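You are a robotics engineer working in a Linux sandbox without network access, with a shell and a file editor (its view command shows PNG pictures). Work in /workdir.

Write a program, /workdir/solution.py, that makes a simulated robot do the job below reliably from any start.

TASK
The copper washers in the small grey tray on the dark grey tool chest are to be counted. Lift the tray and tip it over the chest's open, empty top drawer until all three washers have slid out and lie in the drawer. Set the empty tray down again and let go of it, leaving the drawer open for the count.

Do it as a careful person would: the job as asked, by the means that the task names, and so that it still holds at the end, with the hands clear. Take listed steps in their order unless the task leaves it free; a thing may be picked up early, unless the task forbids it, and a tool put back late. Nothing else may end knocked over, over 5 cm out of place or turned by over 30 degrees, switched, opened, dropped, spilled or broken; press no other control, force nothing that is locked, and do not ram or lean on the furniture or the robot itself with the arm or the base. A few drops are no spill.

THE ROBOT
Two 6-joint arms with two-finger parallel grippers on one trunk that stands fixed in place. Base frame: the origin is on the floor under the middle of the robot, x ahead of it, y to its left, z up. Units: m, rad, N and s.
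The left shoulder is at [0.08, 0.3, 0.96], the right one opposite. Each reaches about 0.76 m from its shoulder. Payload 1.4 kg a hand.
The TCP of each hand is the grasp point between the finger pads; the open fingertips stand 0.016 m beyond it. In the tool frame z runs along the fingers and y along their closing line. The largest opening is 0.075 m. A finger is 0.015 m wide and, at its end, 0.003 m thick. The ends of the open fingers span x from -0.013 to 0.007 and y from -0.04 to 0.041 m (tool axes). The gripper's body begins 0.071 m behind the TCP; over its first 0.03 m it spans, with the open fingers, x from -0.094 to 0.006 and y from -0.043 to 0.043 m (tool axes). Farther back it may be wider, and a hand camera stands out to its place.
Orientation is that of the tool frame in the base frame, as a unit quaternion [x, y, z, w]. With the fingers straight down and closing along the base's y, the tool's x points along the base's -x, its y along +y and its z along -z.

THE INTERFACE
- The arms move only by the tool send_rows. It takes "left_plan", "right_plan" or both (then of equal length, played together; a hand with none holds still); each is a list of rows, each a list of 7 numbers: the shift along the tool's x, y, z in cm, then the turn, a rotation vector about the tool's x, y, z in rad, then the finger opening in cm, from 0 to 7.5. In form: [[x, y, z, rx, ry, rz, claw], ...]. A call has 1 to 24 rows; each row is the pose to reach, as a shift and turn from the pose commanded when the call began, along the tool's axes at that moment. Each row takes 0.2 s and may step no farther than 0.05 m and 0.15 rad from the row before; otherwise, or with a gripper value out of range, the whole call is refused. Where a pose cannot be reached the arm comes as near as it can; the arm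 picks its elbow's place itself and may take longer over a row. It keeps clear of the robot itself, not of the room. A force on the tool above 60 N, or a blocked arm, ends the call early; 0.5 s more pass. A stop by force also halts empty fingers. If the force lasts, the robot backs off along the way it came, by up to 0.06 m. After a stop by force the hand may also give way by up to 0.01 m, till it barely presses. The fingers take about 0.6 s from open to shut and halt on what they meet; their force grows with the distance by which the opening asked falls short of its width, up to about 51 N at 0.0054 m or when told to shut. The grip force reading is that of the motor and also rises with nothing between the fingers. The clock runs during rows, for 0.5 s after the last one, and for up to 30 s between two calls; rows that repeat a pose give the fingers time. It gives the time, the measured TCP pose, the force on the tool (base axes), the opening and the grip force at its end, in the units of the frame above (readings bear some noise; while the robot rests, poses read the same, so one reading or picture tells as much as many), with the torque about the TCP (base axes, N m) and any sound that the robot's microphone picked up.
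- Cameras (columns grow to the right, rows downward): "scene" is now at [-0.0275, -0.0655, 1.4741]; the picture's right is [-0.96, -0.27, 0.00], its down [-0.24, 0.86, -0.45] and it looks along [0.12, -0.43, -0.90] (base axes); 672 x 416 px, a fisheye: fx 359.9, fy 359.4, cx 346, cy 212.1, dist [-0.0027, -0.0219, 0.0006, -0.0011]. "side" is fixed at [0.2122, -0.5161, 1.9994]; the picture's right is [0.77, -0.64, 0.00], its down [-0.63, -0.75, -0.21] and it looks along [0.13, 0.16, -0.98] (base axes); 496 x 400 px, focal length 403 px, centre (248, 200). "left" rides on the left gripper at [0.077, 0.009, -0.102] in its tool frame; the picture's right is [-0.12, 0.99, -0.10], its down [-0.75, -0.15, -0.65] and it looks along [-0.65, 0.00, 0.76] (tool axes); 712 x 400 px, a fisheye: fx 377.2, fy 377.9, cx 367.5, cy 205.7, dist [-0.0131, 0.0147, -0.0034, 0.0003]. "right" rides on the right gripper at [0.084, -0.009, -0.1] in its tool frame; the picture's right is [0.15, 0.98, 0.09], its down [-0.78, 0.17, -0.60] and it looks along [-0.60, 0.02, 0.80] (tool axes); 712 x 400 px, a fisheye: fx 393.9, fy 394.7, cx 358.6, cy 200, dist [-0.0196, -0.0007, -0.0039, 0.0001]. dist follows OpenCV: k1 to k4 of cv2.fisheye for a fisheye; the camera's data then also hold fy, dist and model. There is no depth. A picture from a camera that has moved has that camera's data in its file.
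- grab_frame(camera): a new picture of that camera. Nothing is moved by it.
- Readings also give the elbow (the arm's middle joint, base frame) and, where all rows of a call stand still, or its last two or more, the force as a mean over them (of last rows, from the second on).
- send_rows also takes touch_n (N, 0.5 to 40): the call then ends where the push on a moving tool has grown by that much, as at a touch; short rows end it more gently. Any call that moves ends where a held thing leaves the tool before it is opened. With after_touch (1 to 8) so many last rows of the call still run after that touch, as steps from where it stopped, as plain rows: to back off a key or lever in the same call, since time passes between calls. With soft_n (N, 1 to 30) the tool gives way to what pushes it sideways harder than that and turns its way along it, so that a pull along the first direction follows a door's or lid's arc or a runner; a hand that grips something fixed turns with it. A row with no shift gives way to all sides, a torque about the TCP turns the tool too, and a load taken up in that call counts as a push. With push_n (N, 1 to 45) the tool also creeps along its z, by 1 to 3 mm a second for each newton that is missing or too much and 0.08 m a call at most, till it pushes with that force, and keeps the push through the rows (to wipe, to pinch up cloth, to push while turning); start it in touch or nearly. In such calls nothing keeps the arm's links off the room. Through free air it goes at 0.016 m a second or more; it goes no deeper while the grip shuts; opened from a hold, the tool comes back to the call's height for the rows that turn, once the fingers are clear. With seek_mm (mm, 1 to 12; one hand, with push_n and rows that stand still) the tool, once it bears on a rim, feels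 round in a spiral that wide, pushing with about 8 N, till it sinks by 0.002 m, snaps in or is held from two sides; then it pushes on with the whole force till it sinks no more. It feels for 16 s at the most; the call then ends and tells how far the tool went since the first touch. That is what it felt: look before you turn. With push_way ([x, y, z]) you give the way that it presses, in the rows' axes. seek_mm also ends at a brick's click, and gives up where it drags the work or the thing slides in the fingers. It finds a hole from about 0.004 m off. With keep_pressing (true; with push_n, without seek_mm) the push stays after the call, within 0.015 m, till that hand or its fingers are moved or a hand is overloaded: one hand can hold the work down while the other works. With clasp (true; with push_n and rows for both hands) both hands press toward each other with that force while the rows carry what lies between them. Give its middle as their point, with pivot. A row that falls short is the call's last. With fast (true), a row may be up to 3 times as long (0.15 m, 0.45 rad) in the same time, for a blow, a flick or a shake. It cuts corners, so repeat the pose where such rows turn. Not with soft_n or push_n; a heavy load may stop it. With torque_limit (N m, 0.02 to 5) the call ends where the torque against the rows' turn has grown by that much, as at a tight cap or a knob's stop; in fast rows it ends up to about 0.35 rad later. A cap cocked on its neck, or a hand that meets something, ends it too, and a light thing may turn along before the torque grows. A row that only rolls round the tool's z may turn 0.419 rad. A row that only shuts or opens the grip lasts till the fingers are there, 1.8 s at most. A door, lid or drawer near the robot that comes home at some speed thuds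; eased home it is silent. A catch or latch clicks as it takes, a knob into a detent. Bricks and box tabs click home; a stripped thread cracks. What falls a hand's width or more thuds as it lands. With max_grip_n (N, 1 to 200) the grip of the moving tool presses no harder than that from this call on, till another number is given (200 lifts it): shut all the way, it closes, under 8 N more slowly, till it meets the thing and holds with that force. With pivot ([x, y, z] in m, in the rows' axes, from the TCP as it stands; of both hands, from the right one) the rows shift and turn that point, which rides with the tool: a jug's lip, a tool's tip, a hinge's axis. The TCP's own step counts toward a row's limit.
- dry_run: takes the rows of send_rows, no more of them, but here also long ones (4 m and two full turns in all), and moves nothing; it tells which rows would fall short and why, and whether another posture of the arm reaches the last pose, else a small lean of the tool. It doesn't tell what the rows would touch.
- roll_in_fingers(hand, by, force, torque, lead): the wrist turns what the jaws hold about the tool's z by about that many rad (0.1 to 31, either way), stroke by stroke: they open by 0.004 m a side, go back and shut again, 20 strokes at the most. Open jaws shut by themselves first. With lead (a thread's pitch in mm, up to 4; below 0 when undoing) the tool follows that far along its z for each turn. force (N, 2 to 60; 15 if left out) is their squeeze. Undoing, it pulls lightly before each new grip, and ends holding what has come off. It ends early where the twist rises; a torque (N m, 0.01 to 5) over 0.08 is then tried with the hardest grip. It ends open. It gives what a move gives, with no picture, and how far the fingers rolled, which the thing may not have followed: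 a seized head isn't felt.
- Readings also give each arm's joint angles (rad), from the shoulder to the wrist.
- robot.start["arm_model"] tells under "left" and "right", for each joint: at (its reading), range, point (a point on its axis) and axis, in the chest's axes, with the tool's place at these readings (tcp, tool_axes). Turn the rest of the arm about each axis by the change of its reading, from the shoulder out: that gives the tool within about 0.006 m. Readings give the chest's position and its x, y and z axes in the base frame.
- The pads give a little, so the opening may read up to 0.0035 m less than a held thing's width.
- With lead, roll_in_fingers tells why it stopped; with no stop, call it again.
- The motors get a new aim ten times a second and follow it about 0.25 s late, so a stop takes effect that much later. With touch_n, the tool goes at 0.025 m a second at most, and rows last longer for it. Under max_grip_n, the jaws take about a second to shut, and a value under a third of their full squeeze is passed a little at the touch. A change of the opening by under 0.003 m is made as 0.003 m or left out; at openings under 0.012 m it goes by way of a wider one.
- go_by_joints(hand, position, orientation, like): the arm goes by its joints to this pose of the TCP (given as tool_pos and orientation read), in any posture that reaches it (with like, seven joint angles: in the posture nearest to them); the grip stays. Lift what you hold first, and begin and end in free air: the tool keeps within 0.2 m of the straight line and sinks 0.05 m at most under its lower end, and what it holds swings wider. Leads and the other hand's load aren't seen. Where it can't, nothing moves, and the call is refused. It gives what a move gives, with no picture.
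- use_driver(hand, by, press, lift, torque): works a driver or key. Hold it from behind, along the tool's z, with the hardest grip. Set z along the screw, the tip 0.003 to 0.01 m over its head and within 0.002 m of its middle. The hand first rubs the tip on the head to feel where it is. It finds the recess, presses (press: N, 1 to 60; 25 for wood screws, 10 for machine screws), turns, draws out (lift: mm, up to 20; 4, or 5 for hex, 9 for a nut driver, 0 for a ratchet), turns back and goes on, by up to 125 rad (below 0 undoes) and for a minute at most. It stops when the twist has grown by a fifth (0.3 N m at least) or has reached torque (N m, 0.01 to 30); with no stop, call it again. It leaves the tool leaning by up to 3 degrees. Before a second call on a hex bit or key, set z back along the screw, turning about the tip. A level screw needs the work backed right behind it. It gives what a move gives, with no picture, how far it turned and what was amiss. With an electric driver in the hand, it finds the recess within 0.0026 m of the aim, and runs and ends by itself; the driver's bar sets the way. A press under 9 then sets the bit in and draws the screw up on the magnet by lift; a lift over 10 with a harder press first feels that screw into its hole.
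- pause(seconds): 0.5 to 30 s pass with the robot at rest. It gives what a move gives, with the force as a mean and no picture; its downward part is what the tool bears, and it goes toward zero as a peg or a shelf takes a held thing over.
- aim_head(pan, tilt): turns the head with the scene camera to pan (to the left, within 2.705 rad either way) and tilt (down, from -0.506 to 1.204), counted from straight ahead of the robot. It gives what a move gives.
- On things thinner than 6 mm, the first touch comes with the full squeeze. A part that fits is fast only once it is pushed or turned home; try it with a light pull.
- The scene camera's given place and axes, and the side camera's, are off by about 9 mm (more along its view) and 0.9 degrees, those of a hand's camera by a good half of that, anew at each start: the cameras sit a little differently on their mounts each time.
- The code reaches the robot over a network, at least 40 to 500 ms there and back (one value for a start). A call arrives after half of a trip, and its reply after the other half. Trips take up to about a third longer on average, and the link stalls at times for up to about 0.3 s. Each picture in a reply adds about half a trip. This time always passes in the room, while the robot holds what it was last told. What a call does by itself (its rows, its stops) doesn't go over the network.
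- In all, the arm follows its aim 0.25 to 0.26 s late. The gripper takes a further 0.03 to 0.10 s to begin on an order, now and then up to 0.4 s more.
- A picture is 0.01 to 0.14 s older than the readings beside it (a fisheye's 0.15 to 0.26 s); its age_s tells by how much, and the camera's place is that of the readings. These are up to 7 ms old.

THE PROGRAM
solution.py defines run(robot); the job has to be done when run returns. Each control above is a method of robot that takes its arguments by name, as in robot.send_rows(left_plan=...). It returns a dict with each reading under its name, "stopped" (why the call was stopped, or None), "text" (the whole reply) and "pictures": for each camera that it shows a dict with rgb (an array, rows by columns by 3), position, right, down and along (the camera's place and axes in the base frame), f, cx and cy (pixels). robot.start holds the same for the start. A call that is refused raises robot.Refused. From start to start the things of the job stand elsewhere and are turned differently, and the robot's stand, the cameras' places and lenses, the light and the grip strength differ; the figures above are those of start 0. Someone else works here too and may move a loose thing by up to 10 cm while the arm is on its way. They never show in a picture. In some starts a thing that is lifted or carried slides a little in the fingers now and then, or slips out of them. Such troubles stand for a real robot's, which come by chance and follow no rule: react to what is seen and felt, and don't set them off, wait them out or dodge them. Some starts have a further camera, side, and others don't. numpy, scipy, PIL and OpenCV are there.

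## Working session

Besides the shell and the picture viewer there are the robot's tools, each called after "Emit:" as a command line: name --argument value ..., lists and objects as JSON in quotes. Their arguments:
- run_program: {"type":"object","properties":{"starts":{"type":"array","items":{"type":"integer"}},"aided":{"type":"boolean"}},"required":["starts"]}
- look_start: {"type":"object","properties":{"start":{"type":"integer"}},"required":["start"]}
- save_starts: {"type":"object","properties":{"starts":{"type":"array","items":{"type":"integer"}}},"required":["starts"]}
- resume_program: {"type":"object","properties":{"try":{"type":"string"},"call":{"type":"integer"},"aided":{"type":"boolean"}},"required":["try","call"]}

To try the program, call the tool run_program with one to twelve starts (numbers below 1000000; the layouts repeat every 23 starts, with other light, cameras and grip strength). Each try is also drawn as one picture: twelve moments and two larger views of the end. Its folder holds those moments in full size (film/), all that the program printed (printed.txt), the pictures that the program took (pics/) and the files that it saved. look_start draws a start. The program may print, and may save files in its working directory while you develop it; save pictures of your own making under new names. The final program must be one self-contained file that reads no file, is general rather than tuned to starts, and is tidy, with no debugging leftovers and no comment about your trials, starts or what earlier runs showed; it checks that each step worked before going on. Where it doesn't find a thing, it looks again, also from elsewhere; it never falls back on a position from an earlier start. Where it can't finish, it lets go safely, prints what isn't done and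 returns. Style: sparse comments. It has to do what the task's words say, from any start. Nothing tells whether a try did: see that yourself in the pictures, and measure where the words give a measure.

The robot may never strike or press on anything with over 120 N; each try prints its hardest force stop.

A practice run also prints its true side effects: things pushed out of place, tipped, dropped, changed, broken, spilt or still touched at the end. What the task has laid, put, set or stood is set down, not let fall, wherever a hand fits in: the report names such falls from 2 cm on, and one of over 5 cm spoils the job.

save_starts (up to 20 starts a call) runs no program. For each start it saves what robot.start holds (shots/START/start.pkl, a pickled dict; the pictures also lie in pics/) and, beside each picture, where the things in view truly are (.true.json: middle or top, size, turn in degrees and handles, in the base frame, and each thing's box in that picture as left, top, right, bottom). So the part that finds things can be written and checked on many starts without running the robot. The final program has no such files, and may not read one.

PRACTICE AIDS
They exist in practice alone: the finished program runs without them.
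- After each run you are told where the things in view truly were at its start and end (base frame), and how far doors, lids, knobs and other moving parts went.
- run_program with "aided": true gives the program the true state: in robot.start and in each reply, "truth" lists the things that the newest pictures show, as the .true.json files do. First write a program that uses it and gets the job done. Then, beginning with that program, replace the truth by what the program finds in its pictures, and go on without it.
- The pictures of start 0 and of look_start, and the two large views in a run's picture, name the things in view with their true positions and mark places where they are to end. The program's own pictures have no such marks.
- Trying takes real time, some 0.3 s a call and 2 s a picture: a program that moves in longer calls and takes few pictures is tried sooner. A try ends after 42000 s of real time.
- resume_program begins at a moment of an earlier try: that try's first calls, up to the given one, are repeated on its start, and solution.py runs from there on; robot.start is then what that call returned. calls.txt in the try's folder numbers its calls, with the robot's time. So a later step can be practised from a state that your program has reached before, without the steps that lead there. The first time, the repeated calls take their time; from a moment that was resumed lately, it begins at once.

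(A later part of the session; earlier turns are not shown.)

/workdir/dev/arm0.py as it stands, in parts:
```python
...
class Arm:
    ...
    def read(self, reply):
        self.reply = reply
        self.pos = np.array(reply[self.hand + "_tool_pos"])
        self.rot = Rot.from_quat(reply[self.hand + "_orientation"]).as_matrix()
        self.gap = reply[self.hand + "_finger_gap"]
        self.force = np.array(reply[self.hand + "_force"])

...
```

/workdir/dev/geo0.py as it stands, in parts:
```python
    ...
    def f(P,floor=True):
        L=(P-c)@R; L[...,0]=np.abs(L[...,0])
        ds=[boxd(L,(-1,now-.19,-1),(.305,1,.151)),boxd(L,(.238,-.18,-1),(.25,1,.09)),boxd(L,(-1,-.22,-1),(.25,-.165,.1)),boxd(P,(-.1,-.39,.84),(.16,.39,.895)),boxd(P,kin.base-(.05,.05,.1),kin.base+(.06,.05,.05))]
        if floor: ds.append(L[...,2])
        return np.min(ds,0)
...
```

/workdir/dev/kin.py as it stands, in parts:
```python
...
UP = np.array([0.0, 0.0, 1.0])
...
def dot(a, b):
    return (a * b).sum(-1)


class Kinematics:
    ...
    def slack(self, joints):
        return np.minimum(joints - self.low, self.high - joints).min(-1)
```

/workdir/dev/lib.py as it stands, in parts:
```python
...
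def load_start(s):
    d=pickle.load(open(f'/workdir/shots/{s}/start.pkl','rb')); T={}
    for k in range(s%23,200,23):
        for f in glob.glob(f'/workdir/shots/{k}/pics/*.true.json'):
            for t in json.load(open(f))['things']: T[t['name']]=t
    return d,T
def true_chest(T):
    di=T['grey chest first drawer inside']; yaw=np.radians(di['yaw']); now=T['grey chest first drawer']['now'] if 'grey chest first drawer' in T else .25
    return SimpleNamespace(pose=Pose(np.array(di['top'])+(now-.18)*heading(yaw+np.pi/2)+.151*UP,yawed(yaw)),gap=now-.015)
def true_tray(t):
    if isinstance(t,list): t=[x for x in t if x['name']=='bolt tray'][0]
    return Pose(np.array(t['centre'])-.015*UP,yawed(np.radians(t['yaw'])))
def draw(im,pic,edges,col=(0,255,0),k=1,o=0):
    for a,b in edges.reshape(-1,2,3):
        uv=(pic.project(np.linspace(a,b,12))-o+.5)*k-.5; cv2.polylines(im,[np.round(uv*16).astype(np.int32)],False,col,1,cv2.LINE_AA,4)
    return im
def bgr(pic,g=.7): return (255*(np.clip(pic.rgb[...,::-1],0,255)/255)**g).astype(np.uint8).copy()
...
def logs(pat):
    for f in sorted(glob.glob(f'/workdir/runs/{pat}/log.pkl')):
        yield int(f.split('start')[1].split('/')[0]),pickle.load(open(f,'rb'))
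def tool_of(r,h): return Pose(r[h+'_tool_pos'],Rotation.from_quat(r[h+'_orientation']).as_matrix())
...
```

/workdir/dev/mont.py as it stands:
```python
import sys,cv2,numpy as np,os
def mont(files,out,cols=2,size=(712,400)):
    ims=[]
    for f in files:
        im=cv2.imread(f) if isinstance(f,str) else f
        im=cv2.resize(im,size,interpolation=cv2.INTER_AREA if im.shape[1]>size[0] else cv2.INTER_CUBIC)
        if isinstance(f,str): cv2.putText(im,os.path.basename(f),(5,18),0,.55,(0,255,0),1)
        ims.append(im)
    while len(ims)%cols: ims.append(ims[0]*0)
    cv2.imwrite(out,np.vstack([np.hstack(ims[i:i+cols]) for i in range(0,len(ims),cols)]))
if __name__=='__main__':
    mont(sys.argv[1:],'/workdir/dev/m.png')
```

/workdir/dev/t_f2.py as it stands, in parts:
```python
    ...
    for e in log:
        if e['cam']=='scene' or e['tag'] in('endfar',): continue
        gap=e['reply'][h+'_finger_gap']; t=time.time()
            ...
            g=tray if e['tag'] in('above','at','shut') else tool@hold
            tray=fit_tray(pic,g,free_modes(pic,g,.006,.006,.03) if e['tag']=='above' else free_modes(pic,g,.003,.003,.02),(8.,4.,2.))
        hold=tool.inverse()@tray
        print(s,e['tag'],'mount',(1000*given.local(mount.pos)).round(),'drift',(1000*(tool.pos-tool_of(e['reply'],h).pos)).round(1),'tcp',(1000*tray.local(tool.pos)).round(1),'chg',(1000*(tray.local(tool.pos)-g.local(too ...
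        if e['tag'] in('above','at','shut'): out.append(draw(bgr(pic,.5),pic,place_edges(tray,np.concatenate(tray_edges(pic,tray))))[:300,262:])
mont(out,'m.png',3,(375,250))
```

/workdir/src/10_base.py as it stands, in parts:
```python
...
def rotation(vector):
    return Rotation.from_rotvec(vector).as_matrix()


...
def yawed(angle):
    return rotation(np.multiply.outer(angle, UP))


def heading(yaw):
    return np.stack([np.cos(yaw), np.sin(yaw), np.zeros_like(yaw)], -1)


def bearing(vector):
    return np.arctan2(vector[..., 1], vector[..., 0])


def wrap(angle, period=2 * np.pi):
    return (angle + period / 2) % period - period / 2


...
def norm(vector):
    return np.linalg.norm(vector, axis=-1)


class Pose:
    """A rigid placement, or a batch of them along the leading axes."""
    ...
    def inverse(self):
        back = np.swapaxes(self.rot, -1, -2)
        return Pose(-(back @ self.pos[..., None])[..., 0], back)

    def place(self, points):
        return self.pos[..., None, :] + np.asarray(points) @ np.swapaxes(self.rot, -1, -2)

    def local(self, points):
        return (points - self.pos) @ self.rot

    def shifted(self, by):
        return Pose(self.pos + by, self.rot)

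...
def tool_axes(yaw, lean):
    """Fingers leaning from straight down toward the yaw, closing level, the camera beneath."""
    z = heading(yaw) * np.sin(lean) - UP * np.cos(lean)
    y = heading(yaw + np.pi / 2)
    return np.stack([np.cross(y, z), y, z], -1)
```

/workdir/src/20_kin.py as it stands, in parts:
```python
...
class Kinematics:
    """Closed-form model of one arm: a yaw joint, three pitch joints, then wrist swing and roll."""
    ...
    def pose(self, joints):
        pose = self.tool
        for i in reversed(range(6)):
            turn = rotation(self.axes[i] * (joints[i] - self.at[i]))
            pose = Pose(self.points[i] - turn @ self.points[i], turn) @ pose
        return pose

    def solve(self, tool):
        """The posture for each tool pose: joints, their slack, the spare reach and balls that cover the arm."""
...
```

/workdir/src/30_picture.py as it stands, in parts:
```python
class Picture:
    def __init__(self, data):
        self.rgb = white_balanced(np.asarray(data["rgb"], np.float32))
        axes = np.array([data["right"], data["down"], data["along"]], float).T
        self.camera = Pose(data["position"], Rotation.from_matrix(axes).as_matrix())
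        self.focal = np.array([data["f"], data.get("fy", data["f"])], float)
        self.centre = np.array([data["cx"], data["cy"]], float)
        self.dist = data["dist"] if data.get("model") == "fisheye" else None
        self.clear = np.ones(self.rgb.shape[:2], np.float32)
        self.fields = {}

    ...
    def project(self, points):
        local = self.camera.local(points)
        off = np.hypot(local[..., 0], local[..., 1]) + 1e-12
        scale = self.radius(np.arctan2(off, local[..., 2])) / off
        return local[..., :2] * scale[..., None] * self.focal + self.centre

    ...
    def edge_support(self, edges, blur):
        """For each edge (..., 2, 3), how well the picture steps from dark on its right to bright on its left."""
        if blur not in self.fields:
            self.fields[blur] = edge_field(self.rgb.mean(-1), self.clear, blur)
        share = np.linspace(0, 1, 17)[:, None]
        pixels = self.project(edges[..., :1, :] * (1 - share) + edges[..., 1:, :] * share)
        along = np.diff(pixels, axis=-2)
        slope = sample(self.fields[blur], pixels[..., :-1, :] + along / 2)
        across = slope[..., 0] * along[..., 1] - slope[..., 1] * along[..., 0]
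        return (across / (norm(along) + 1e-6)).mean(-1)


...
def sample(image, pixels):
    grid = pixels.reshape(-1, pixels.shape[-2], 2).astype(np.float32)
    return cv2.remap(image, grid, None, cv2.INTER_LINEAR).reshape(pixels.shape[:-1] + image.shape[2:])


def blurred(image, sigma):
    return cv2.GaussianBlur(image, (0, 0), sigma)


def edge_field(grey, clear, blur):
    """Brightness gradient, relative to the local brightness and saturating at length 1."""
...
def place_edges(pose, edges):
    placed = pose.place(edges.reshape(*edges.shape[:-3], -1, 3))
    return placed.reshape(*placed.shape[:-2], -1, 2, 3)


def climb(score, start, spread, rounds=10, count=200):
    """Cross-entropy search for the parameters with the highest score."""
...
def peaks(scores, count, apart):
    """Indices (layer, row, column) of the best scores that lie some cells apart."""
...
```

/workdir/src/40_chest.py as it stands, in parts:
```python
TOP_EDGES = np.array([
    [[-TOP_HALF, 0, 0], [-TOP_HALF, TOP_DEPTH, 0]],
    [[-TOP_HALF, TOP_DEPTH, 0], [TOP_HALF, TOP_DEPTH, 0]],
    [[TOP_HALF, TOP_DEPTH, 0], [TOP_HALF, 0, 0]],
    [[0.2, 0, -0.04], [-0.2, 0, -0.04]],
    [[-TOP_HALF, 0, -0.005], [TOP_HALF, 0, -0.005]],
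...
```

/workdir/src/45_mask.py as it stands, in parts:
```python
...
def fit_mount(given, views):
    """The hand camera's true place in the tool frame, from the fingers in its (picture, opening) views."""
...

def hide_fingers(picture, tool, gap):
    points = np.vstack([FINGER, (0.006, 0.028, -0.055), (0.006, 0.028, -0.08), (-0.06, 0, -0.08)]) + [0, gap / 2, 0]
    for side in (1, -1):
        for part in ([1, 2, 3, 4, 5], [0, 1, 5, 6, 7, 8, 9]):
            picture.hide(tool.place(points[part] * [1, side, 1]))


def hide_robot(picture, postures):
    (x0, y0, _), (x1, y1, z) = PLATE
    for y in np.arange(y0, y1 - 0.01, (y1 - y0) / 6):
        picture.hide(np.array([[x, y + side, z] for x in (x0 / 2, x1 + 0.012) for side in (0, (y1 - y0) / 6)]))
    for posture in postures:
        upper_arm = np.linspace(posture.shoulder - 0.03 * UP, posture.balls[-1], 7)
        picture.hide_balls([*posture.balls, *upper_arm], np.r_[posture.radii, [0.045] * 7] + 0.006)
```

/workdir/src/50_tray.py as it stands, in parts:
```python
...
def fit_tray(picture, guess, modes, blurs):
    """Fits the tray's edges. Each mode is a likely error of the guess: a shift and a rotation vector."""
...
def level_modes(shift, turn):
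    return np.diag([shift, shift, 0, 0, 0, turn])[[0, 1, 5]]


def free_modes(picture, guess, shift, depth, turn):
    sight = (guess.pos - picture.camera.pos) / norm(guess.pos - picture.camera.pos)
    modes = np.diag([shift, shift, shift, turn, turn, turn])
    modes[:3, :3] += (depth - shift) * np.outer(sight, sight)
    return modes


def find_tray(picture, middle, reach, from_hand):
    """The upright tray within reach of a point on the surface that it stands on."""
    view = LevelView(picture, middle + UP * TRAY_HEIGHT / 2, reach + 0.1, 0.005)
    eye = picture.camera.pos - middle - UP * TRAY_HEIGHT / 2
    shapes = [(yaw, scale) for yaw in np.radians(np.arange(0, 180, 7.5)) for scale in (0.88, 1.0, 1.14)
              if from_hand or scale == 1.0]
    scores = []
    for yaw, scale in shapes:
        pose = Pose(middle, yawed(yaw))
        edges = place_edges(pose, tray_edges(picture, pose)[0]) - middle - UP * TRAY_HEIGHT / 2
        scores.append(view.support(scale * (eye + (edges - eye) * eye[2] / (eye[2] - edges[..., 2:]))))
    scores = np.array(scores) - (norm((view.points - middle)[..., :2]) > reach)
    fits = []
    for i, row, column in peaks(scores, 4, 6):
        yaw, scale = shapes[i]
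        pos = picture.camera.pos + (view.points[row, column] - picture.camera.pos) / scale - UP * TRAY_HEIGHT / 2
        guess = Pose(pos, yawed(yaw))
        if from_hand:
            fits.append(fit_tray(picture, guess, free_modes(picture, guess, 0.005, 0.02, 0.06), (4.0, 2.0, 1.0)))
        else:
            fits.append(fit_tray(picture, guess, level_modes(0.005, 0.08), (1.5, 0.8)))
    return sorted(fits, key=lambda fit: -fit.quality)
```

View /workdir/dev/m.png

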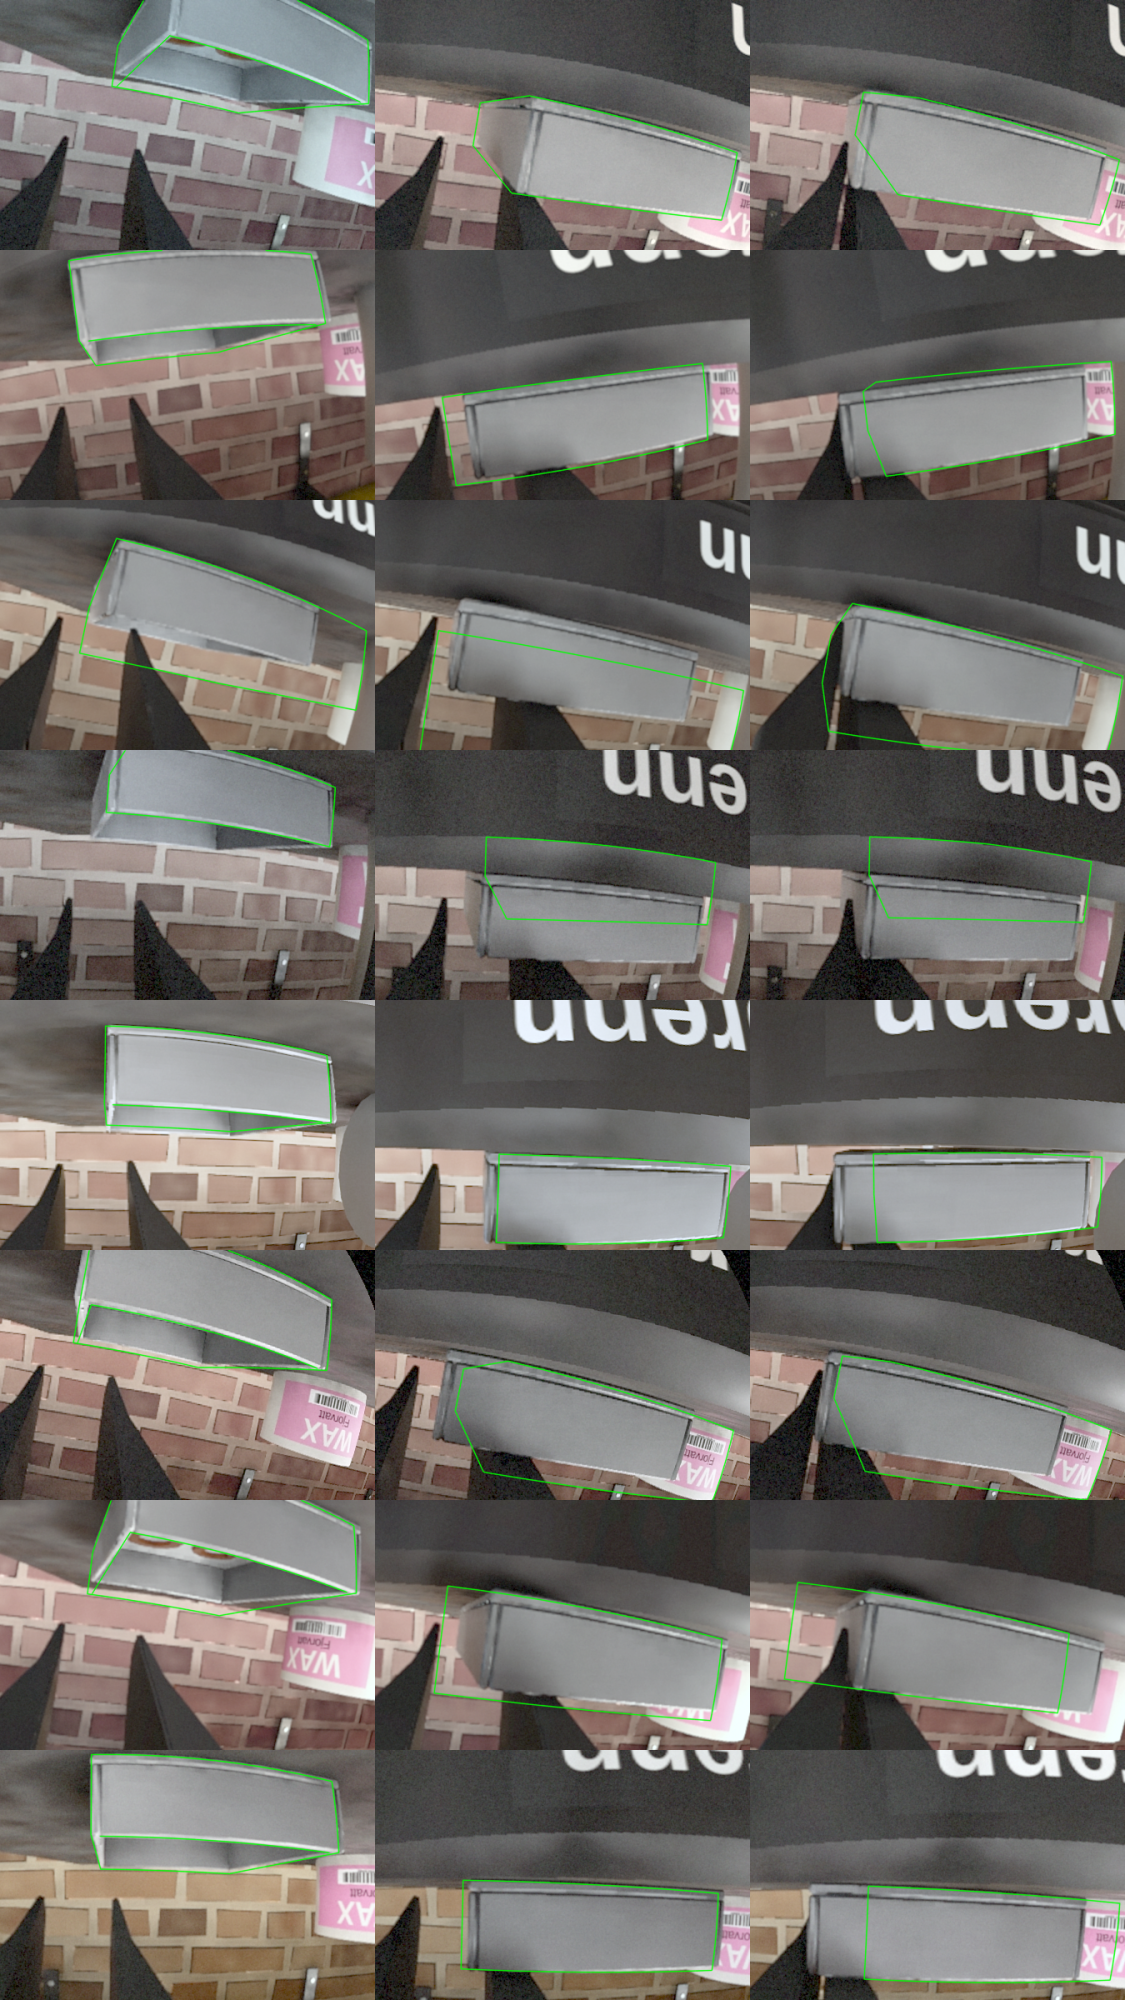

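```bash
cd /workdir; cat >> src/50_tray.py <<'E'


def refit_tray(picture, guess, modes):
    """Fits the tray from close by, where its colour sets it off from the room behind better than its brightness."""
    inside = np.random.default_rng(0).uniform(-0.6, 0.6, (200, 3)) * TRAY_CORNERS[6] * [1, 1, 0.5]
    smooth = blurred(picture.rgb, 1.5) + 6
    colour = np.median(sample(smooth, picture.project(guess.place(inside + UP * TRAY_HEIGHT / 2))), 0) + 0.1
    ratio = np.log(smooth / colour)
    light = ratio.mean(-1)
    tint = norm(ratio - light[..., None])
    picture.grey = 60 + 100 * np.exp(np.minimum(light, 0) - 4 * np.maximum(light - 0.4, 0) - (tint / 0.1) ** 2)
    picture.fields = {}
    return fit_tray(picture, guess, modes, (10.0, 5.0, 2.5))
E
python - <<'E'
import re
p='/workdir/src/30_picture.py'; s=open(p).read()
s=s.replace("""        axes = np.array([data["right"]""","""        self.grey = self.rgb.mean(-1)
        axes = np.array([data["right"]""").replace("edge_field(self.rgb.mean(-1), self.clear, blur)","edge_field(self.grey, self.clear, blur)")
open(p,'w').write(s)
p='/workdir/dev/t_f2.py'; s=open(p).read()
s=s.replace("tray=fit_tray(pic,g,free_modes(pic,g,.006,.006,.03) if e['tag']=='above' else free_modes(pic,g,.003,.003,.02),(8.,4.,2.))","tray=refit_tray(pic,g,free_modes(pic,g,.005,.005,.025))")
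s=s.replace("'mount',(1000*given.local(mount.pos)).round(),'drift',(1000*(tool.pos-tool_of(e['reply'],h).pos)).round(1),","").replace("in('endfar',)","in('endfar','tipped','back','out')")
s=s.replace("draw(bgr(pic,.5),","draw(cv2.cvtColor(((pic.grey-60)*2.5).astype(np.uint8),cv2.COLOR_GRAY2BGR),")
open(p,'w').write(s)
E
cd dev; python t_f2.py
```

```text
0 far tcp [-108.9  -73.1  149.1] chg [0. 0. 0.] [-1.8  2.8 -2.5] 0.9 0.7
0 above tcp [-32.4 -61.4  84.2] chg [-11.   -4.5  -5.2] [-0.8  2.6 -2.1] 0.6 0.4
0 at tcp [-29.6 -63.4  33.2] chg [-3.4 -4.3 -1.2] [-1.   3.1 -3.5] 0.58 0.2
0 shut tcp [-38.9 -58.9  33. ] chg [-9.5  4.6  0. ] [-1.5  7.4  0.5] 0.67 0.2
0 lift tcp [-40.8 -56.8  32.9] chg [-1.9  2.1 -0.1] [-2.6 10.2  2.4] 0.71 0.2
1 far tcp [-137.   -16.   136.7] chg [0. 0. 0.] [ 0.1 -1.3  1.4] 0.93 0.7
1 above tcp [-34.7 -49.1  65.3] chg [-0.   4.4 -0.7] [-0.6 -0.4  1.5] 0.64 0.3
1 at tcp [-36.5 -49.9  17.2] chg [-1.  -2.7 -1.8] [-0.4 -3.3  1.8] 0.69 0.2
1 shut tcp [-39.7 -54.9  15.8] chg [-3.4 -4.9 -1.6] [ 0.1 -3.   0.5] 0.58 0.2
1 lift tcp [-36.  -50.3  17.2] chg [3.6 4.6 1.4] [ 0.2 -2.3  1.7] 0.67 0.2
1 down tcp [-40.  -49.9  18.8] chg [-3.9  0.4  1.6] [ 0.4 -3.7  1.7] 0.64 0.2
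11 far tcp [-123.7 -143.   136.7] chg [0. 0. 0.] [ 3.1 -3.6  1.3] 0.9 0.7
11 above tcp [-52.  -50.8  45.3] chg [-19.   15.9  -4.6] [ 2.1 -2.2  0.2] 0.78 0.3
11 at tcp [-39.7 -44.3  20. ] chg [10.7  3.   5.3] [ 2.3 -1.3  1.1] 0.74 0.2
11 shut tcp [-40.4 -51.8  19.3] chg [ 0.5 -6.   0.3] [ 2.3 -0.5  1.5] 0.6 0.2
11 lift tcp [-38.1 -51.2  19.9] chg [2.3 0.6 0.6] [0.8 0.1 0.5] 0.63 0.2
11 down tcp [-38.7 -51.7  22.3] chg [-0.6 -0.5  2.4] [ 2.8 -0.2 -1.4] 0.64 0.2
2 far tcp [-130.1  -51.3  148.6] chg [0. 0. 0.] [ 2.2 -0.4  0.6] 0.92 0.7
2 above tcp [-34.9 -45.5  76. ] chg [-2.4  9.8 -3.4] [0.8 0.  1.2] 0.66 0.4
2 at tcp [-45.6 -49.2  23.5] chg [-10.2  -1.8  -0.5] [ 0.9 -0.8  6.7] 0.76 0.2
2 shut tcp [-54.  -59.4  21.3] chg [ -9.  -10.4  -2.8] [-0.   0.1  6.2] 0.67 0.2
2 lift tcp [-54.8 -59.6  20.5] chg [-0.8 -0.3 -0.8] [-1.6  1.1  6. ] 0.7 0.2
2 down tcp [-56.  -59.8  20. ] chg [-1.2 -0.2 -0.5] [-1.1 -0.1  5.8] 0.67 0.2
20 far tcp [-132.4  -28.6  135.3] chg [0. 0. 0.] [ 3.8 -1.4 -2. ] 0.93 0.7
20 above tcp [-39.2 -54.5  63.9] chg [-0.2  2.  -5.6] [ 4.  -1.8 -1.1] 0.8 0.4
20 at tcp [-31.9 -56.9  17.3] chg [0.1 2.  0.6] [ 4.3 -2.9  0.3] 0.73 0.2
20 shut tcp [-35.5 -52.1  16.4] chg [-3.5  2.1 -2.6] [ 3.  -2.8  0.2] 0.68 0.2
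20 lift tcp [-35.5 -51.9  16.9] chg [0.  0.1 0.5] [ 1.4 -1.  -0.3] 0.73 0.2
4 far tcp [-124.5  -46.7  143.3] chg [0. 0. 0.] [ 2.6 -1.2  2.3] 0.92 0.7
4 above tcp [-33.9 -47.7  65.4] chg [-1.3  7.8 -3.7] [ 1.1 -0.4  1.4] 0.56 0.4
4 at tcp [-32.7 -46.9  19.6] chg [ 1.8  2.9 -0.1] [ 1.  -0.4  0.5] 0.67 0.2
4 shut tcp [-35.3 -49.7  20.7] chg [-3.5 -3.4  0.5] [0.5 0.7 1.6] 0.62 0.2
4 lift tcp [-35.8 -52.5  21.2] chg [-0.5 -2.7  0.5] [0.2 2.3 0.1] 0.67 0.2
5 far tcp [-146.   -33.9  142.6] chg [0. 0. 0.] [-1.8  0.7  0.4] 0.9 0.7
5 above tcp [-35.5 -49.9  72.7] chg [-0.9  0.8  0.1] [-0.9  0.5 -1. ] 0.6 0.4
5 at tcp [-51.  -53.2  25.2] chg [-15.5  -3.8   1. ] [-0.6  0.2  7. ] 0.66 0.2
5 shut tcp [-44.6 -51.8  24.7] chg [ 6.7  2.1 -0.5] [-0.7  0.8  3.8] 0.64 0.1
5 lift tcp [-38.  -49.6  24.9] chg [6.6 2.2 0.2] [-0.7  1.4  0.1] 0.62 0.2
5 down tcp [-42.4 -53.4  24.3] chg [-4.5 -3.8 -0.6] [ 0.4 -0.9 -0.4] 0.57 0.2
8 far tcp [-119.2   67.   132.5] chg [0. 0. 0.] [-1.8 -4.6 -0.4] 0.9 0.7
8 above tcp [-40.4 -57.8  63.1] chg [ 7.3 -4.2  2. ] [-1.4 -2.2  0.1] 0.8 0.4
8 at tcp [-41.4 -59.4  19.1] chg [ 0.2 -2.7  0.8] [-1.2 -2.9  0.3] 0.71 0.2
8 shut tcp [-38.5 -48.2  17.1] chg [ 3.3 11.1 -0.6] [-0.4 -3.7  1.7] 0.63 0.1
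8 lift tcp [-39.9 -48.3  17.5] chg [-1.4 -0.1  0.4] [ 1.1 -2.1  2. ] 0.65 0.1
8 down tcp [-39.9 -48.7  17.6] chg [ 0.  -0.5  0.1] [-1.2 -4.4  2.6] 0.66 0.1
```

View /workdir/dev/m.png

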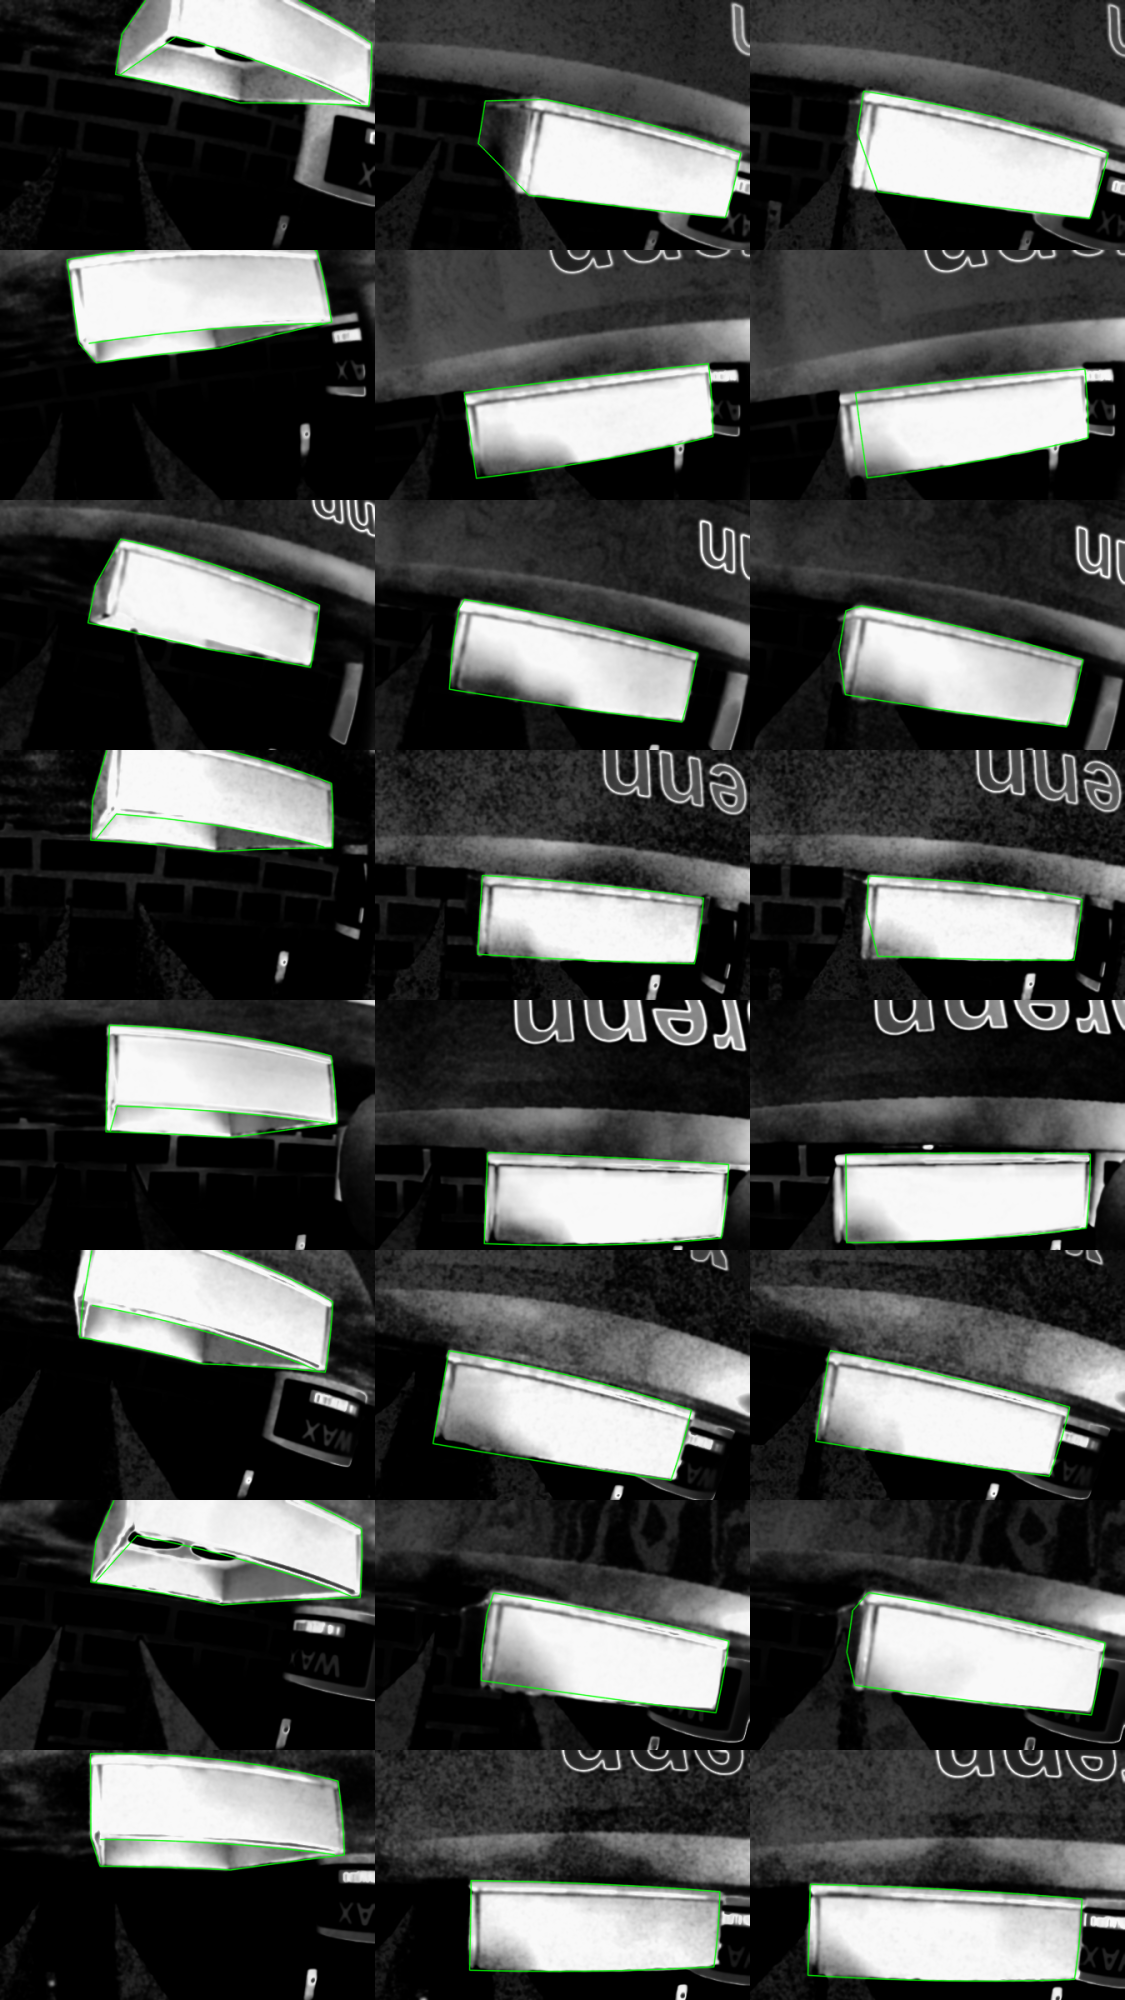

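```bash
cd /workdir; python - <<'E'
p='/workdir/src/45_mask.py'; s=open(p).read()
a=s.index('def hide_fingers'); b=s.index('def hide_robot')
open(p,'w').write(s[:a]+s[b:])
E
cd dev; cat > t_top.py <<'E'
from lib import *
out=[]
P={}
for s in range(23):
    d,T=load_start(s); c=true_chest(T).pose
    for n,t in T.items():
        p=t.get('centre',t.get('top'))
        if p is not None: P.setdefault(n,[]).append([*c.local(np.array(p)),*(list(t.get('size',[]))+[0,0,0])[:3],np.degrees(wrap(np.radians(t.get('yaw',0))-c.yaw))])
    print(s,c.local(np.zeros(3))[:2],round(np.degrees(c.yaw)),'tray',c.local(true_tray(T['bolt tray']).pos)[:2],[ (c.local(np.array(t['centre']))[:2],t.get('tilt')) for n,t in T.items() if 'paste' in n],d['head pan, tilt'],round(bearing(c.pos),2))
for n,v in P.items():
    v=np.array(v); print(n,len(v),v.mean(0),v.std(0)[:2])
E
python t_top.py
```

```text
0 [ 0.079 -0.75 ] -158 tray [0.091 0.088] [] [-1.297, 1.11] -1.08
1 [-0.012 -0.756] -23 tray [0.073 0.095] [(array([-0.109,  0.137]), 0)] [1.508, 1.201] 1.15
2 [-0.257 -0.516] -73 tray [0.073 0.096] [(array([-0.087,  0.074]), 0)] [0.218, 1.201] -0.16
3 [-0.211 -0.481] -69 tray [0.047 0.106] [(array([-0.113,  0.116]), 0)] [0.293, 0.965] -0.05
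4 [-0.277 -0.488] -65 tray [0.044 0.107] [(array([-0.213,  0.144]), 0)] [-0.03, 1.201] -0.08
5 [-0.302 -0.499] -62 tray [0.113 0.079] [(array([-0.113,  0.107]), 0)] [0.435, 0.864] -0.06
6 [ 0.101 -0.781] -165 tray [0.031 0.111] [] [-1.567, 0.625] -1.18
7 [ 0.231 -0.727] -27 tray [0.104 0.104] [] [1.14, 1.089] 1.41
8 [-0.508 -0.439] 21 tray [0.069 0.098] [(array([-0.206,  0.09 ]), 0)] [0.593, 1.201] 1.08
9 [-0.078 -0.726] -21 tray [0.061 0.099] [(array([-0.143,  0.129]), 0)] [1.243, 0.801] 1.1
10 [-0.225 -0.514] -68 tray [0.062 0.099] [(array([-0.102,  0.085]), 0)] [-0.49, 1.119] -0.03
11 [ 0.128 -0.716] -108 tray [0.109 0.082] [] [-0.335, 0.616] -0.14
12 [-0.068 -0.771] -16 tray [0.041 0.109] [] [0.721, 1.068] 1.2
13 [-0.182 -0.53 ] -68 tray [0.111 0.08 ] [(array([-0.083,  0.084]), 0)] [-0.548, 0.908] 0.05
14 [ 0.027 -0.772] -26 tray [-0.01   0.098] [] [1.206, 1.138] 1.15
15 [-0.304 -0.485] -74 tray [0.036 0.111] [(array([-0.18 ,  0.062]), 0)] [-0.92, 1.201] -0.28
16 [-0.232 -0.478] -75 tray [0.048 0.105] [(array([-0.102,  0.094]), 0)] [-0.843, 1.201] -0.19
17 [-0.164 -0.544] -72 tray [0.09  0.088] [(array([-0.082,  0.11 ]), 0)] [0.559, 0.981] 0.02
18 [-0.22  -0.474] -68 tray [-0.014  0.087] [(array([-0.24 ,  0.109]), 0)] [-0.567, 1.117] -0.05
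19 [-0.292 -0.514] -66 tray [0.101 0.084] [] [0.026, 0.929] -0.1
20 [ 0.002 -0.705] -24 tray [0.049 0.105] [(array([-0.135,  0.145]), 90)] [1.546, 1.07] 1.15
21 [-0.026 -0.78 ] -161 tray [0.032 0.112] [] [-0.85, 1.164] -1.27
22 [-0.291 -0.496] -61 tray [0.082 0.092] [(array([-0.175,  0.081]), 0)] [0.354, 0.75] -0.03
bolt tray 23 [ 0.063  0.097  0.015  0.13   0.1    0.03  68.   ] [0.035 0.01 ]
grey chest first drawer inside 23 [ 0.    -0.087 -0.151  0.476  0.3    0.     0.   ] [0.   0.03]
sealing washer 23 [ 0.089  0.108  0.005  0.035  0.035  0.003 68.   ] [0.035 0.01 ]
grey chest first drawer 22 [-0.    -0.128 -0.125  0.     0.     0.    68.273] [0.   0.03]
paste tin 15 [-0.139  0.105  0.059  0.097  0.097  0.12   1.667] [0.05  0.025]
balance weight 6 [  0.813  -0.76   -0.054   0.052   0.026   0.012 -10.   ] [0.098 0.014]
balancer main switch 5 [ 0.677 -0.831 -0.2    0.     0.     0.    22.6  ] [0.003 0.011]
grey chest second drawer 3 [ 0.     0.139 -0.226  0.     0.     0.    22.667] [0.002 0.001]
pliers 4 [ 0.816 -0.616 -0.055  0.221  0.053  0.01  60.   ] [0.003 0.012]
wax tub 10 [-0.168  0.311  0.045  0.138  0.138  0.09   7.7  ] [0.022 0.031]
grey chest third drawer 3 [ 0.     0.139 -0.326  0.     0.     0.    22.667] [0.002 0.001]
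red chest first drawer 2 [-0.867 -0.052 -0.006  0.     0.     0.    73.5  ] [0.    0.002]
shop rag 1 [ 0.829 -0.2    0.081  0.     0.     0.    27.   ] [0. 0.]
rag tub 1 [-0.897  0.093  0.205  0.217  0.217  0.17  43.   ] [0. 0.]
```

```bash
cd /workdir/dev; cat > t_park.py <<'E'
from lib import *
import itertools
def hidden(post,eye,pts):
    up=np.linspace(post.shoulder-.03*UP,post.balls[...,-1,:],7,axis=-2)
    B=np.concatenate([post.balls,up],-2); r=np.r_[post.radii,[.045]*7]+.01
    d=(pts-eye)/norm(pts-eye)[:,None]
    return (norm(np.cross((B-eye)[...,None,:],d))<r[:,None]).any(-2)
C=list(itertools.product([-1.5,-1.2,-.9,-.5,0,.4,.8,1.2,1.57,2.0,2.5],[.16,.22,.3,.38,.45],[1.02,1.1],[.3,.6,.9]))
for name,S,h in(('left',[1,7,8,9,12,14,20],'left'),('right',[0,6,21],'right'),('frontR',[2,3,5,11,13,15],'right'),('frontL',[2,3,5,11,13,15],'left'),('leftR',[1,7,8],'right')):
    H=[]
    for s in S:
        d,T=load_start(s); c=true_chest(T); k=Kinematics(d,h); sg=np.sign(k.base[1])
        tools=Pose([np.r_[(k.base+r*heading(sg*y))[:2],z] for y,r,z,l in C],[tool_axes(np.array(sg*y),l) for y,r,z,l in C])
        post=k.solve(tools)
        top=np.array([[x,y,0] for x in np.linspace(-.3,.3,13) for y in np.linspace(0,.43,9)]); dr=np.array([[x,y,-.12] for x in np.linspace(-.24,.24,11) for y in np.linspace(-c.gap,0,7)])
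        eye=np.array(d['pictures']['scene']['position'])
        H.append([hidden(post,eye,c.pose.place(p)).mean(-1) for p in(top,dr)])
    H=np.mean(H,0); o=np.argsort(H.sum(0)+9*(post.slack<.08)+9*(post.spare<.01)+.2*np.array(C)[:,1]); print(name); seen=set()
    for i in o:
        if (C[i][0]) in seen: continue
        seen.add(C[i][0])
        if len(seen)<8: print('  ',C[i],H[:,i],post.slack[i].round(2),tools.pos[i],'elbow',post.balls[i,-1],'min z',(post.balls[i,:,2]-post.radii).min().round(2))
print(k.base,k.low,k.high,k.links)
E
python t_park.py
```

```text
left
   (-1.5, 0.45, 1.02, 0.3) [0.    0.024] 0.1 [ 0.092 -0.149  1.02 ] elbow [0.073 0.111 1.162] min z 1.03
   (-1.2, 0.45, 1.02, 0.3) [0.    0.054] 0.1 [ 0.223 -0.119  1.02 ] elbow [0.129 0.123 1.162] min z 1.03
   (-0.9, 0.45, 1.02, 0.3) [0.    0.141] 0.1 [ 0.34  -0.052  1.02 ] elbow [0.178 0.152 1.162] min z 1.03
   (2.5, 0.45, 1.02, 0.3) [0.016 0.158] 0.08 [-0.301  0.569  1.02 ] elbow [-0.092  0.413  1.162] min z 1.03
   (-0.5, 0.45, 1.02, 0.3) [0.    0.297] 0.1 [0.455 0.084 1.02 ] elbow [0.226 0.209 1.162] min z 1.03
   (2.0, 0.45, 1.02, 0.3) [0.122 0.265] 0.1 [-0.127  0.709  1.02 ] elbow [-0.019  0.472  1.162] min z 1.03
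   (0, 0.45, 1.02, 0.3) [0.073 0.414] 0.1 [0.51 0.3  1.02] elbow [0.249 0.3   1.162] min z 1.03
right
   (-1.5, 0.45, 1.02, 0.3) [0. 0.] 0.1 [0.092 0.149 1.02 ] elbow [ 0.073 -0.111  1.162] min z 1.03
   (-1.2, 0.45, 1.02, 0.3) [0.    0.009] 0.1 [0.223 0.119 1.02 ] elbow [ 0.129 -0.123  1.162] min z 1.03
   (-0.9, 0.45, 1.02, 0.3) [0.    0.069] 0.1 [0.34  0.052 1.02 ] elbow [ 0.178 -0.152  1.162] min z 1.03
   (2.5, 0.45, 1.02, 0.3) [0.    0.139] 0.08 [-0.301 -0.569  1.02 ] elbow [-0.092 -0.413  1.162] min z 1.03
   (-0.5, 0.45, 1.02, 0.3) [0.    0.212] 0.1 [ 0.455 -0.084  1.02 ] elbow [ 0.226 -0.209  1.162] min z 1.03
   (2.0, 0.45, 1.02, 0.3) [0.088 0.273] 0.1 [-0.127 -0.709  1.02 ] elbow [-0.019 -0.472  1.162] min z 1.03
   (0, 0.45, 1.02, 0.3) [0.057 0.39 ] 0.1 [ 0.51 -0.3   1.02] elbow [ 0.249 -0.3    1.162] min z 1.03
frontR
   (-1.5, 0.16, 1.02, 0.9) [0. 0.] 0.42 [ 0.071 -0.14   1.02 ] elbow [ 0.044 -0.517  1.075] min z 1.0
   (1.57, 0.16, 1.02, 0.9) [0. 0.] 0.42 [ 0.06 -0.46  1.02] elbow [ 0.06  -0.082  1.075] min z 1.0
   (1.2, 0.16, 1.02, 0.6) [0. 0.] 0.39 [ 0.118 -0.449  1.02 ] elbow [-0.002 -0.141  1.143] min z 1.03
   (0.4, 0.16, 1.02, 0.9) [0. 0.] 0.42 [ 0.207 -0.362  1.02 ] elbow [-0.141 -0.215  1.075] min z 1.0
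   (0.8, 0.16, 1.1, 0.6) [0. 0.] 0.15 [ 0.171 -0.415  1.1  ] elbow [-0.038 -0.2    1.17 ] min z 1.11
   (0, 0.16, 1.1, 0.9) [0. 0.] 0.39 [ 0.22 -0.3   1.1 ] elbow [-0.131 -0.3    1.118] min z 1.06
   (2.0, 0.22, 1.02, 0.3) [0. 0.] 0.31 [-0.032 -0.5    1.02 ] elbow [ 0.083 -0.249  1.213] min z 1.03
frontL
   (-1.5, 0.16, 1.02, 0.6) [0. 0.] 0.4 [0.071 0.14  1.02 ] elbow [0.048 0.47  1.143] min z 1.03
   (-1.2, 0.16, 1.1, 0.9) [0. 0.] 0.39 [0.118 0.151 1.1  ] elbow [-0.01   0.478  1.118] min z 1.06
   (-0.9, 0.16, 1.02, 0.6) [0. 0.] 0.4 [0.159 0.175 1.02 ] elbow [-0.046  0.434  1.143] min z 1.03
   (2.0, 0.16, 1.02, 0.3) [0. 0.] 0.21 [-0.007  0.445  1.02 ] elbow [0.106 0.2   1.189] min z 1.03
   (-0.5, 0.16, 1.02, 0.6) [0. 0.] 0.4 [0.2   0.223 1.02 ] elbow [-0.09   0.382  1.143] min z 1.03
   (1.57, 0.16, 1.1, 0.6) [0. 0.] 0.15 [0.06 0.46 1.1 ] elbow [0.06 0.16 1.17] min z 1.11
   (0.8, 0.16, 1.1, 0.6) [0. 0.] 0.15 [0.171 0.415 1.1  ] elbow [-0.037  0.2    1.17 ] min z 1.11
leftR
   (-1.5, 0.16, 1.02, 0.3) [0. 0.] 0.21 [ 0.071 -0.14   1.02 ] elbow [ 0.052 -0.41   1.19 ] min z 1.03
   (-1.2, 0.16, 1.1, 0.9) [0. 0.] 0.39 [ 0.118 -0.151  1.1  ] elbow [-0.009 -0.478  1.118] min z 1.06
   (-0.9, 0.16, 1.02, 0.6) [0. 0.] 0.4 [ 0.16  -0.175  1.02 ] elbow [-0.046 -0.434  1.143] min z 1.03
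   (2.0, 0.16, 1.1, 0.9) [0. 0.] 0.39 [-0.006 -0.445  1.1  ] elbow [ 0.14  -0.126  1.118] min z 1.06
   (-0.5, 0.16, 1.02, 0.6) [0. 0.] 0.4 [ 0.201 -0.223  1.02 ] elbow [-0.09  -0.382  1.143] min z 1.03
   (1.57, 0.16, 1.02, 0.9) [0. 0.] 0.42 [ 0.06 -0.46  1.02] elbow [ 0.06  -0.082  1.075] min z 1.0
   (1.2, 0.16, 1.02, 0.3) [0. 0.] 0.21 [ 0.118 -0.449  1.02 ] elbow [ 0.02  -0.197  1.19 ] min z 1.03
[ 0.06 -0.3   0.96] [-2.583 -1.536  0.035 -1.536  0.035 -2.059] [3.019 2.059 3.054 1.536 3.107 2.059] [0.264 0.252 0.074]
```

```bash
cd /workdir; python - <<'E'
p='/workdir/src/40_chest.py'; s=open(p).read()
s+='''

def refit_top(picture, guess, tray):
    """The top's pose in a hand's picture, held to the plane that the tray stands on."""
    start = yawed(-tray.yaw) @ (guess.pos - tray.pos) * [1, 1, 0]
    weights = np.array([1, 0.5, 1, 0.5, 1]) / 4

    def poses(trials):
        turned = Pose(np.zeros(3), rotation(trials[..., 3:] * [0.015, 0.015, 0.03]))
        return tray @ turned @ Pose(start + trials[..., :3] * [0.025, 0.025, 0.001], yawed(guess.yaw - tray.yaw))

    def score(trials, blur):
        return picture.edge_support(place_edges(poses(trials), TOP_EDGES), blur) @ weights - 0.003 * dot(trials, trials)

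    best = climb(lambda t: score(t, 6.0), np.zeros(6), np.ones(6), 8, 600)
    best = climb(lambda t: score(t, 2.5), best, np.full(6, 0.3))
    return SimpleNamespace(pose=poses(best), quality=score(best, 2.5))
'''
open(p,'w').write(s)
p='/workdir/src/50_tray.py'; s=open(p).read()
old=s[s.index("    fits = []\n    for i, row, column in peaks(scores, 4, 6)"):s.index("def refit_tray")]
new='''    fits = []
    for first, row, column in peaks(scores, 4, 6):
        # A tray turned by a quarter has much the same outline, so both turns are tried.
        near = norm(view.points - view.points[row, column]) < 0.03
        crosswise = np.array([abs(wrap(yaw - shapes[first][0], np.pi)) > 1.2 for yaw, _ in shapes])
        for i, row, column in (first, row, column), peaks(scores * near * crosswise[:, None, None], 1, 1)[0]:
            yaw, scale = shapes[i]
            pos = picture.camera.pos + (view.points[row, column] - picture.camera.pos) / scale - UP * TRAY_HEIGHT / 2
            guess = Pose(pos, yawed(yaw))
            if from_hand:
                fits.append(fit_tray(picture, guess, free_modes(picture, guess, 0.005, 0.02, 0.06), (4.0, 2.0, 1.0)))
            else:
                fits.append(fit_tray(picture, guess, level_modes(0.005, 0.08), (1.5, 0.8)))
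    return sorted(fits, key=lambda fit: -fit.quality)


'''
open(p,'w').write(s.replace(old,new))
E
cd dev; cat > t_f3.py <<'E'
from lib import *
out=[]; rng=np.random.default_rng(1)
for s,log in logs('008*'):
    d,T=load_start(s); h=log[0]['hand']; c=true_chest(T).pose
    given=tool_of(d,h).inverse()@Picture(d['pictures'][h]).camera
    for e in log:
        if e['tag'] not in('far','endfar'): continue
        gap=e['reply'][h+'_finger_gap']; t=time.time()
        mount=fit_mount(given,[(Picture(e['pic']),gap)])
        pic=Picture(e['pic']); tool=pic.camera@given.inverse(); pic.camera=tool@mount
        tt=true_tray(e['truth']); F=find_tray(pic,tt.pos+[.02,-.02,.01],.14,True); tray=F[0]
        top=refit_top(pic,c.shifted(rng.normal(size=3)*.02),tray)
        print(s,e['tag'],(1000*tt.local(tray.pos)).round(),np.degrees(wrap(tray.yaw-tt.yaw,np.pi)).round(1),[round(f.quality,2) for f in F[:4]],'top',(1000*(top.pose.local(tray.pos)-c.local(tt.pos))).round(),round(top.quality,2),round(time.time()-t,1))
        if e['tag']=='far': out.append(draw(bgr(pic,.6),pic,place_edges(top.pose,TOP_EDGES)))
mont(out[:6],'m.png',2,(620,348))
E
python t_f3.py
```

```text
0 far [-15.   4. -18.] -2.5 [np.float64(0.9), np.float64(0.9), np.float64(0.9), np.float64(0.51)] top [-2. -6.  0.] 0.4 1.3
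1 far [7. 5. 6.] 1.4 [np.float64(0.93), np.float64(0.93), np.float64(0.93), np.float64(0.58)] top [5. 5. 1.] 0.45 1.2
1 endfar [10.  7.  4.] 2.4 [np.float64(0.86), np.float64(0.86), np.float64(0.86), np.float64(0.52)] top [2. 3. 1.] 0.41 1.2
11 far [ 3. 19. 21.] 1.5 [np.float64(0.91), np.float64(0.91), np.float64(0.91), np.float64(0.65)] top [-3.  7.  0.] 0.47 1.3
11 endfar [ 4. 14. 24.] 1.5 [np.float64(0.81), np.float64(0.81), np.float64(0.81), np.float64(0.65)] top [-2. 10. -1.] 0.42 1.2
2 far [ 5. 11.  0.] 0.5 [np.float64(0.92), np.float64(0.92), np.float64(0.92), np.float64(0.92)] top [4. 5. 0.] 0.53 1.2
2 endfar [6. 6. 0.] 0.5 [np.float64(0.91), np.float64(0.91), np.float64(0.91), np.float64(0.54)] top [-0.  6. -1.] 0.51 1.2
20 far [ 8. 12. 10.] -2.0 [np.float64(0.93), np.float64(0.93), np.float64(0.93), np.float64(0.93)] top [6. 4. 1.] 0.44 1.2
4 far [ 2. 12.  5.] 2.2 [np.float64(0.92), np.float64(0.92), np.float64(0.92), np.float64(0.57)] top [ 2.  1. -1.] 0.36 1.2
5 far [ 4.  0. -3.] 0.4 [np.float64(0.9), np.float64(0.9), np.float64(0.9), np.float64(0.9)] top [-0.  6. -0.] 0.36 1.2
5 endfar [ 5.  2. -6.] 0.8 [np.float64(0.86), np.float64(0.86), np.float64(0.58), np.float64(0.58)] top [-5.  7. -1.] 0.36 1.2
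8 far [25.  2. 17.] -0.3 [np.float64(0.91), np.float64(0.91), np.float64(0.64), np.float64(0.56)] top [-17. -25.   1.] 0.27 1.2
8 endfar [27. -0. 14.] -0.9 [np.float64(0.9), np.float64(0.9), np.float64(0.9), np.float64(0.55)] top [ 1. 22. -0.] 0.23 1.2
```

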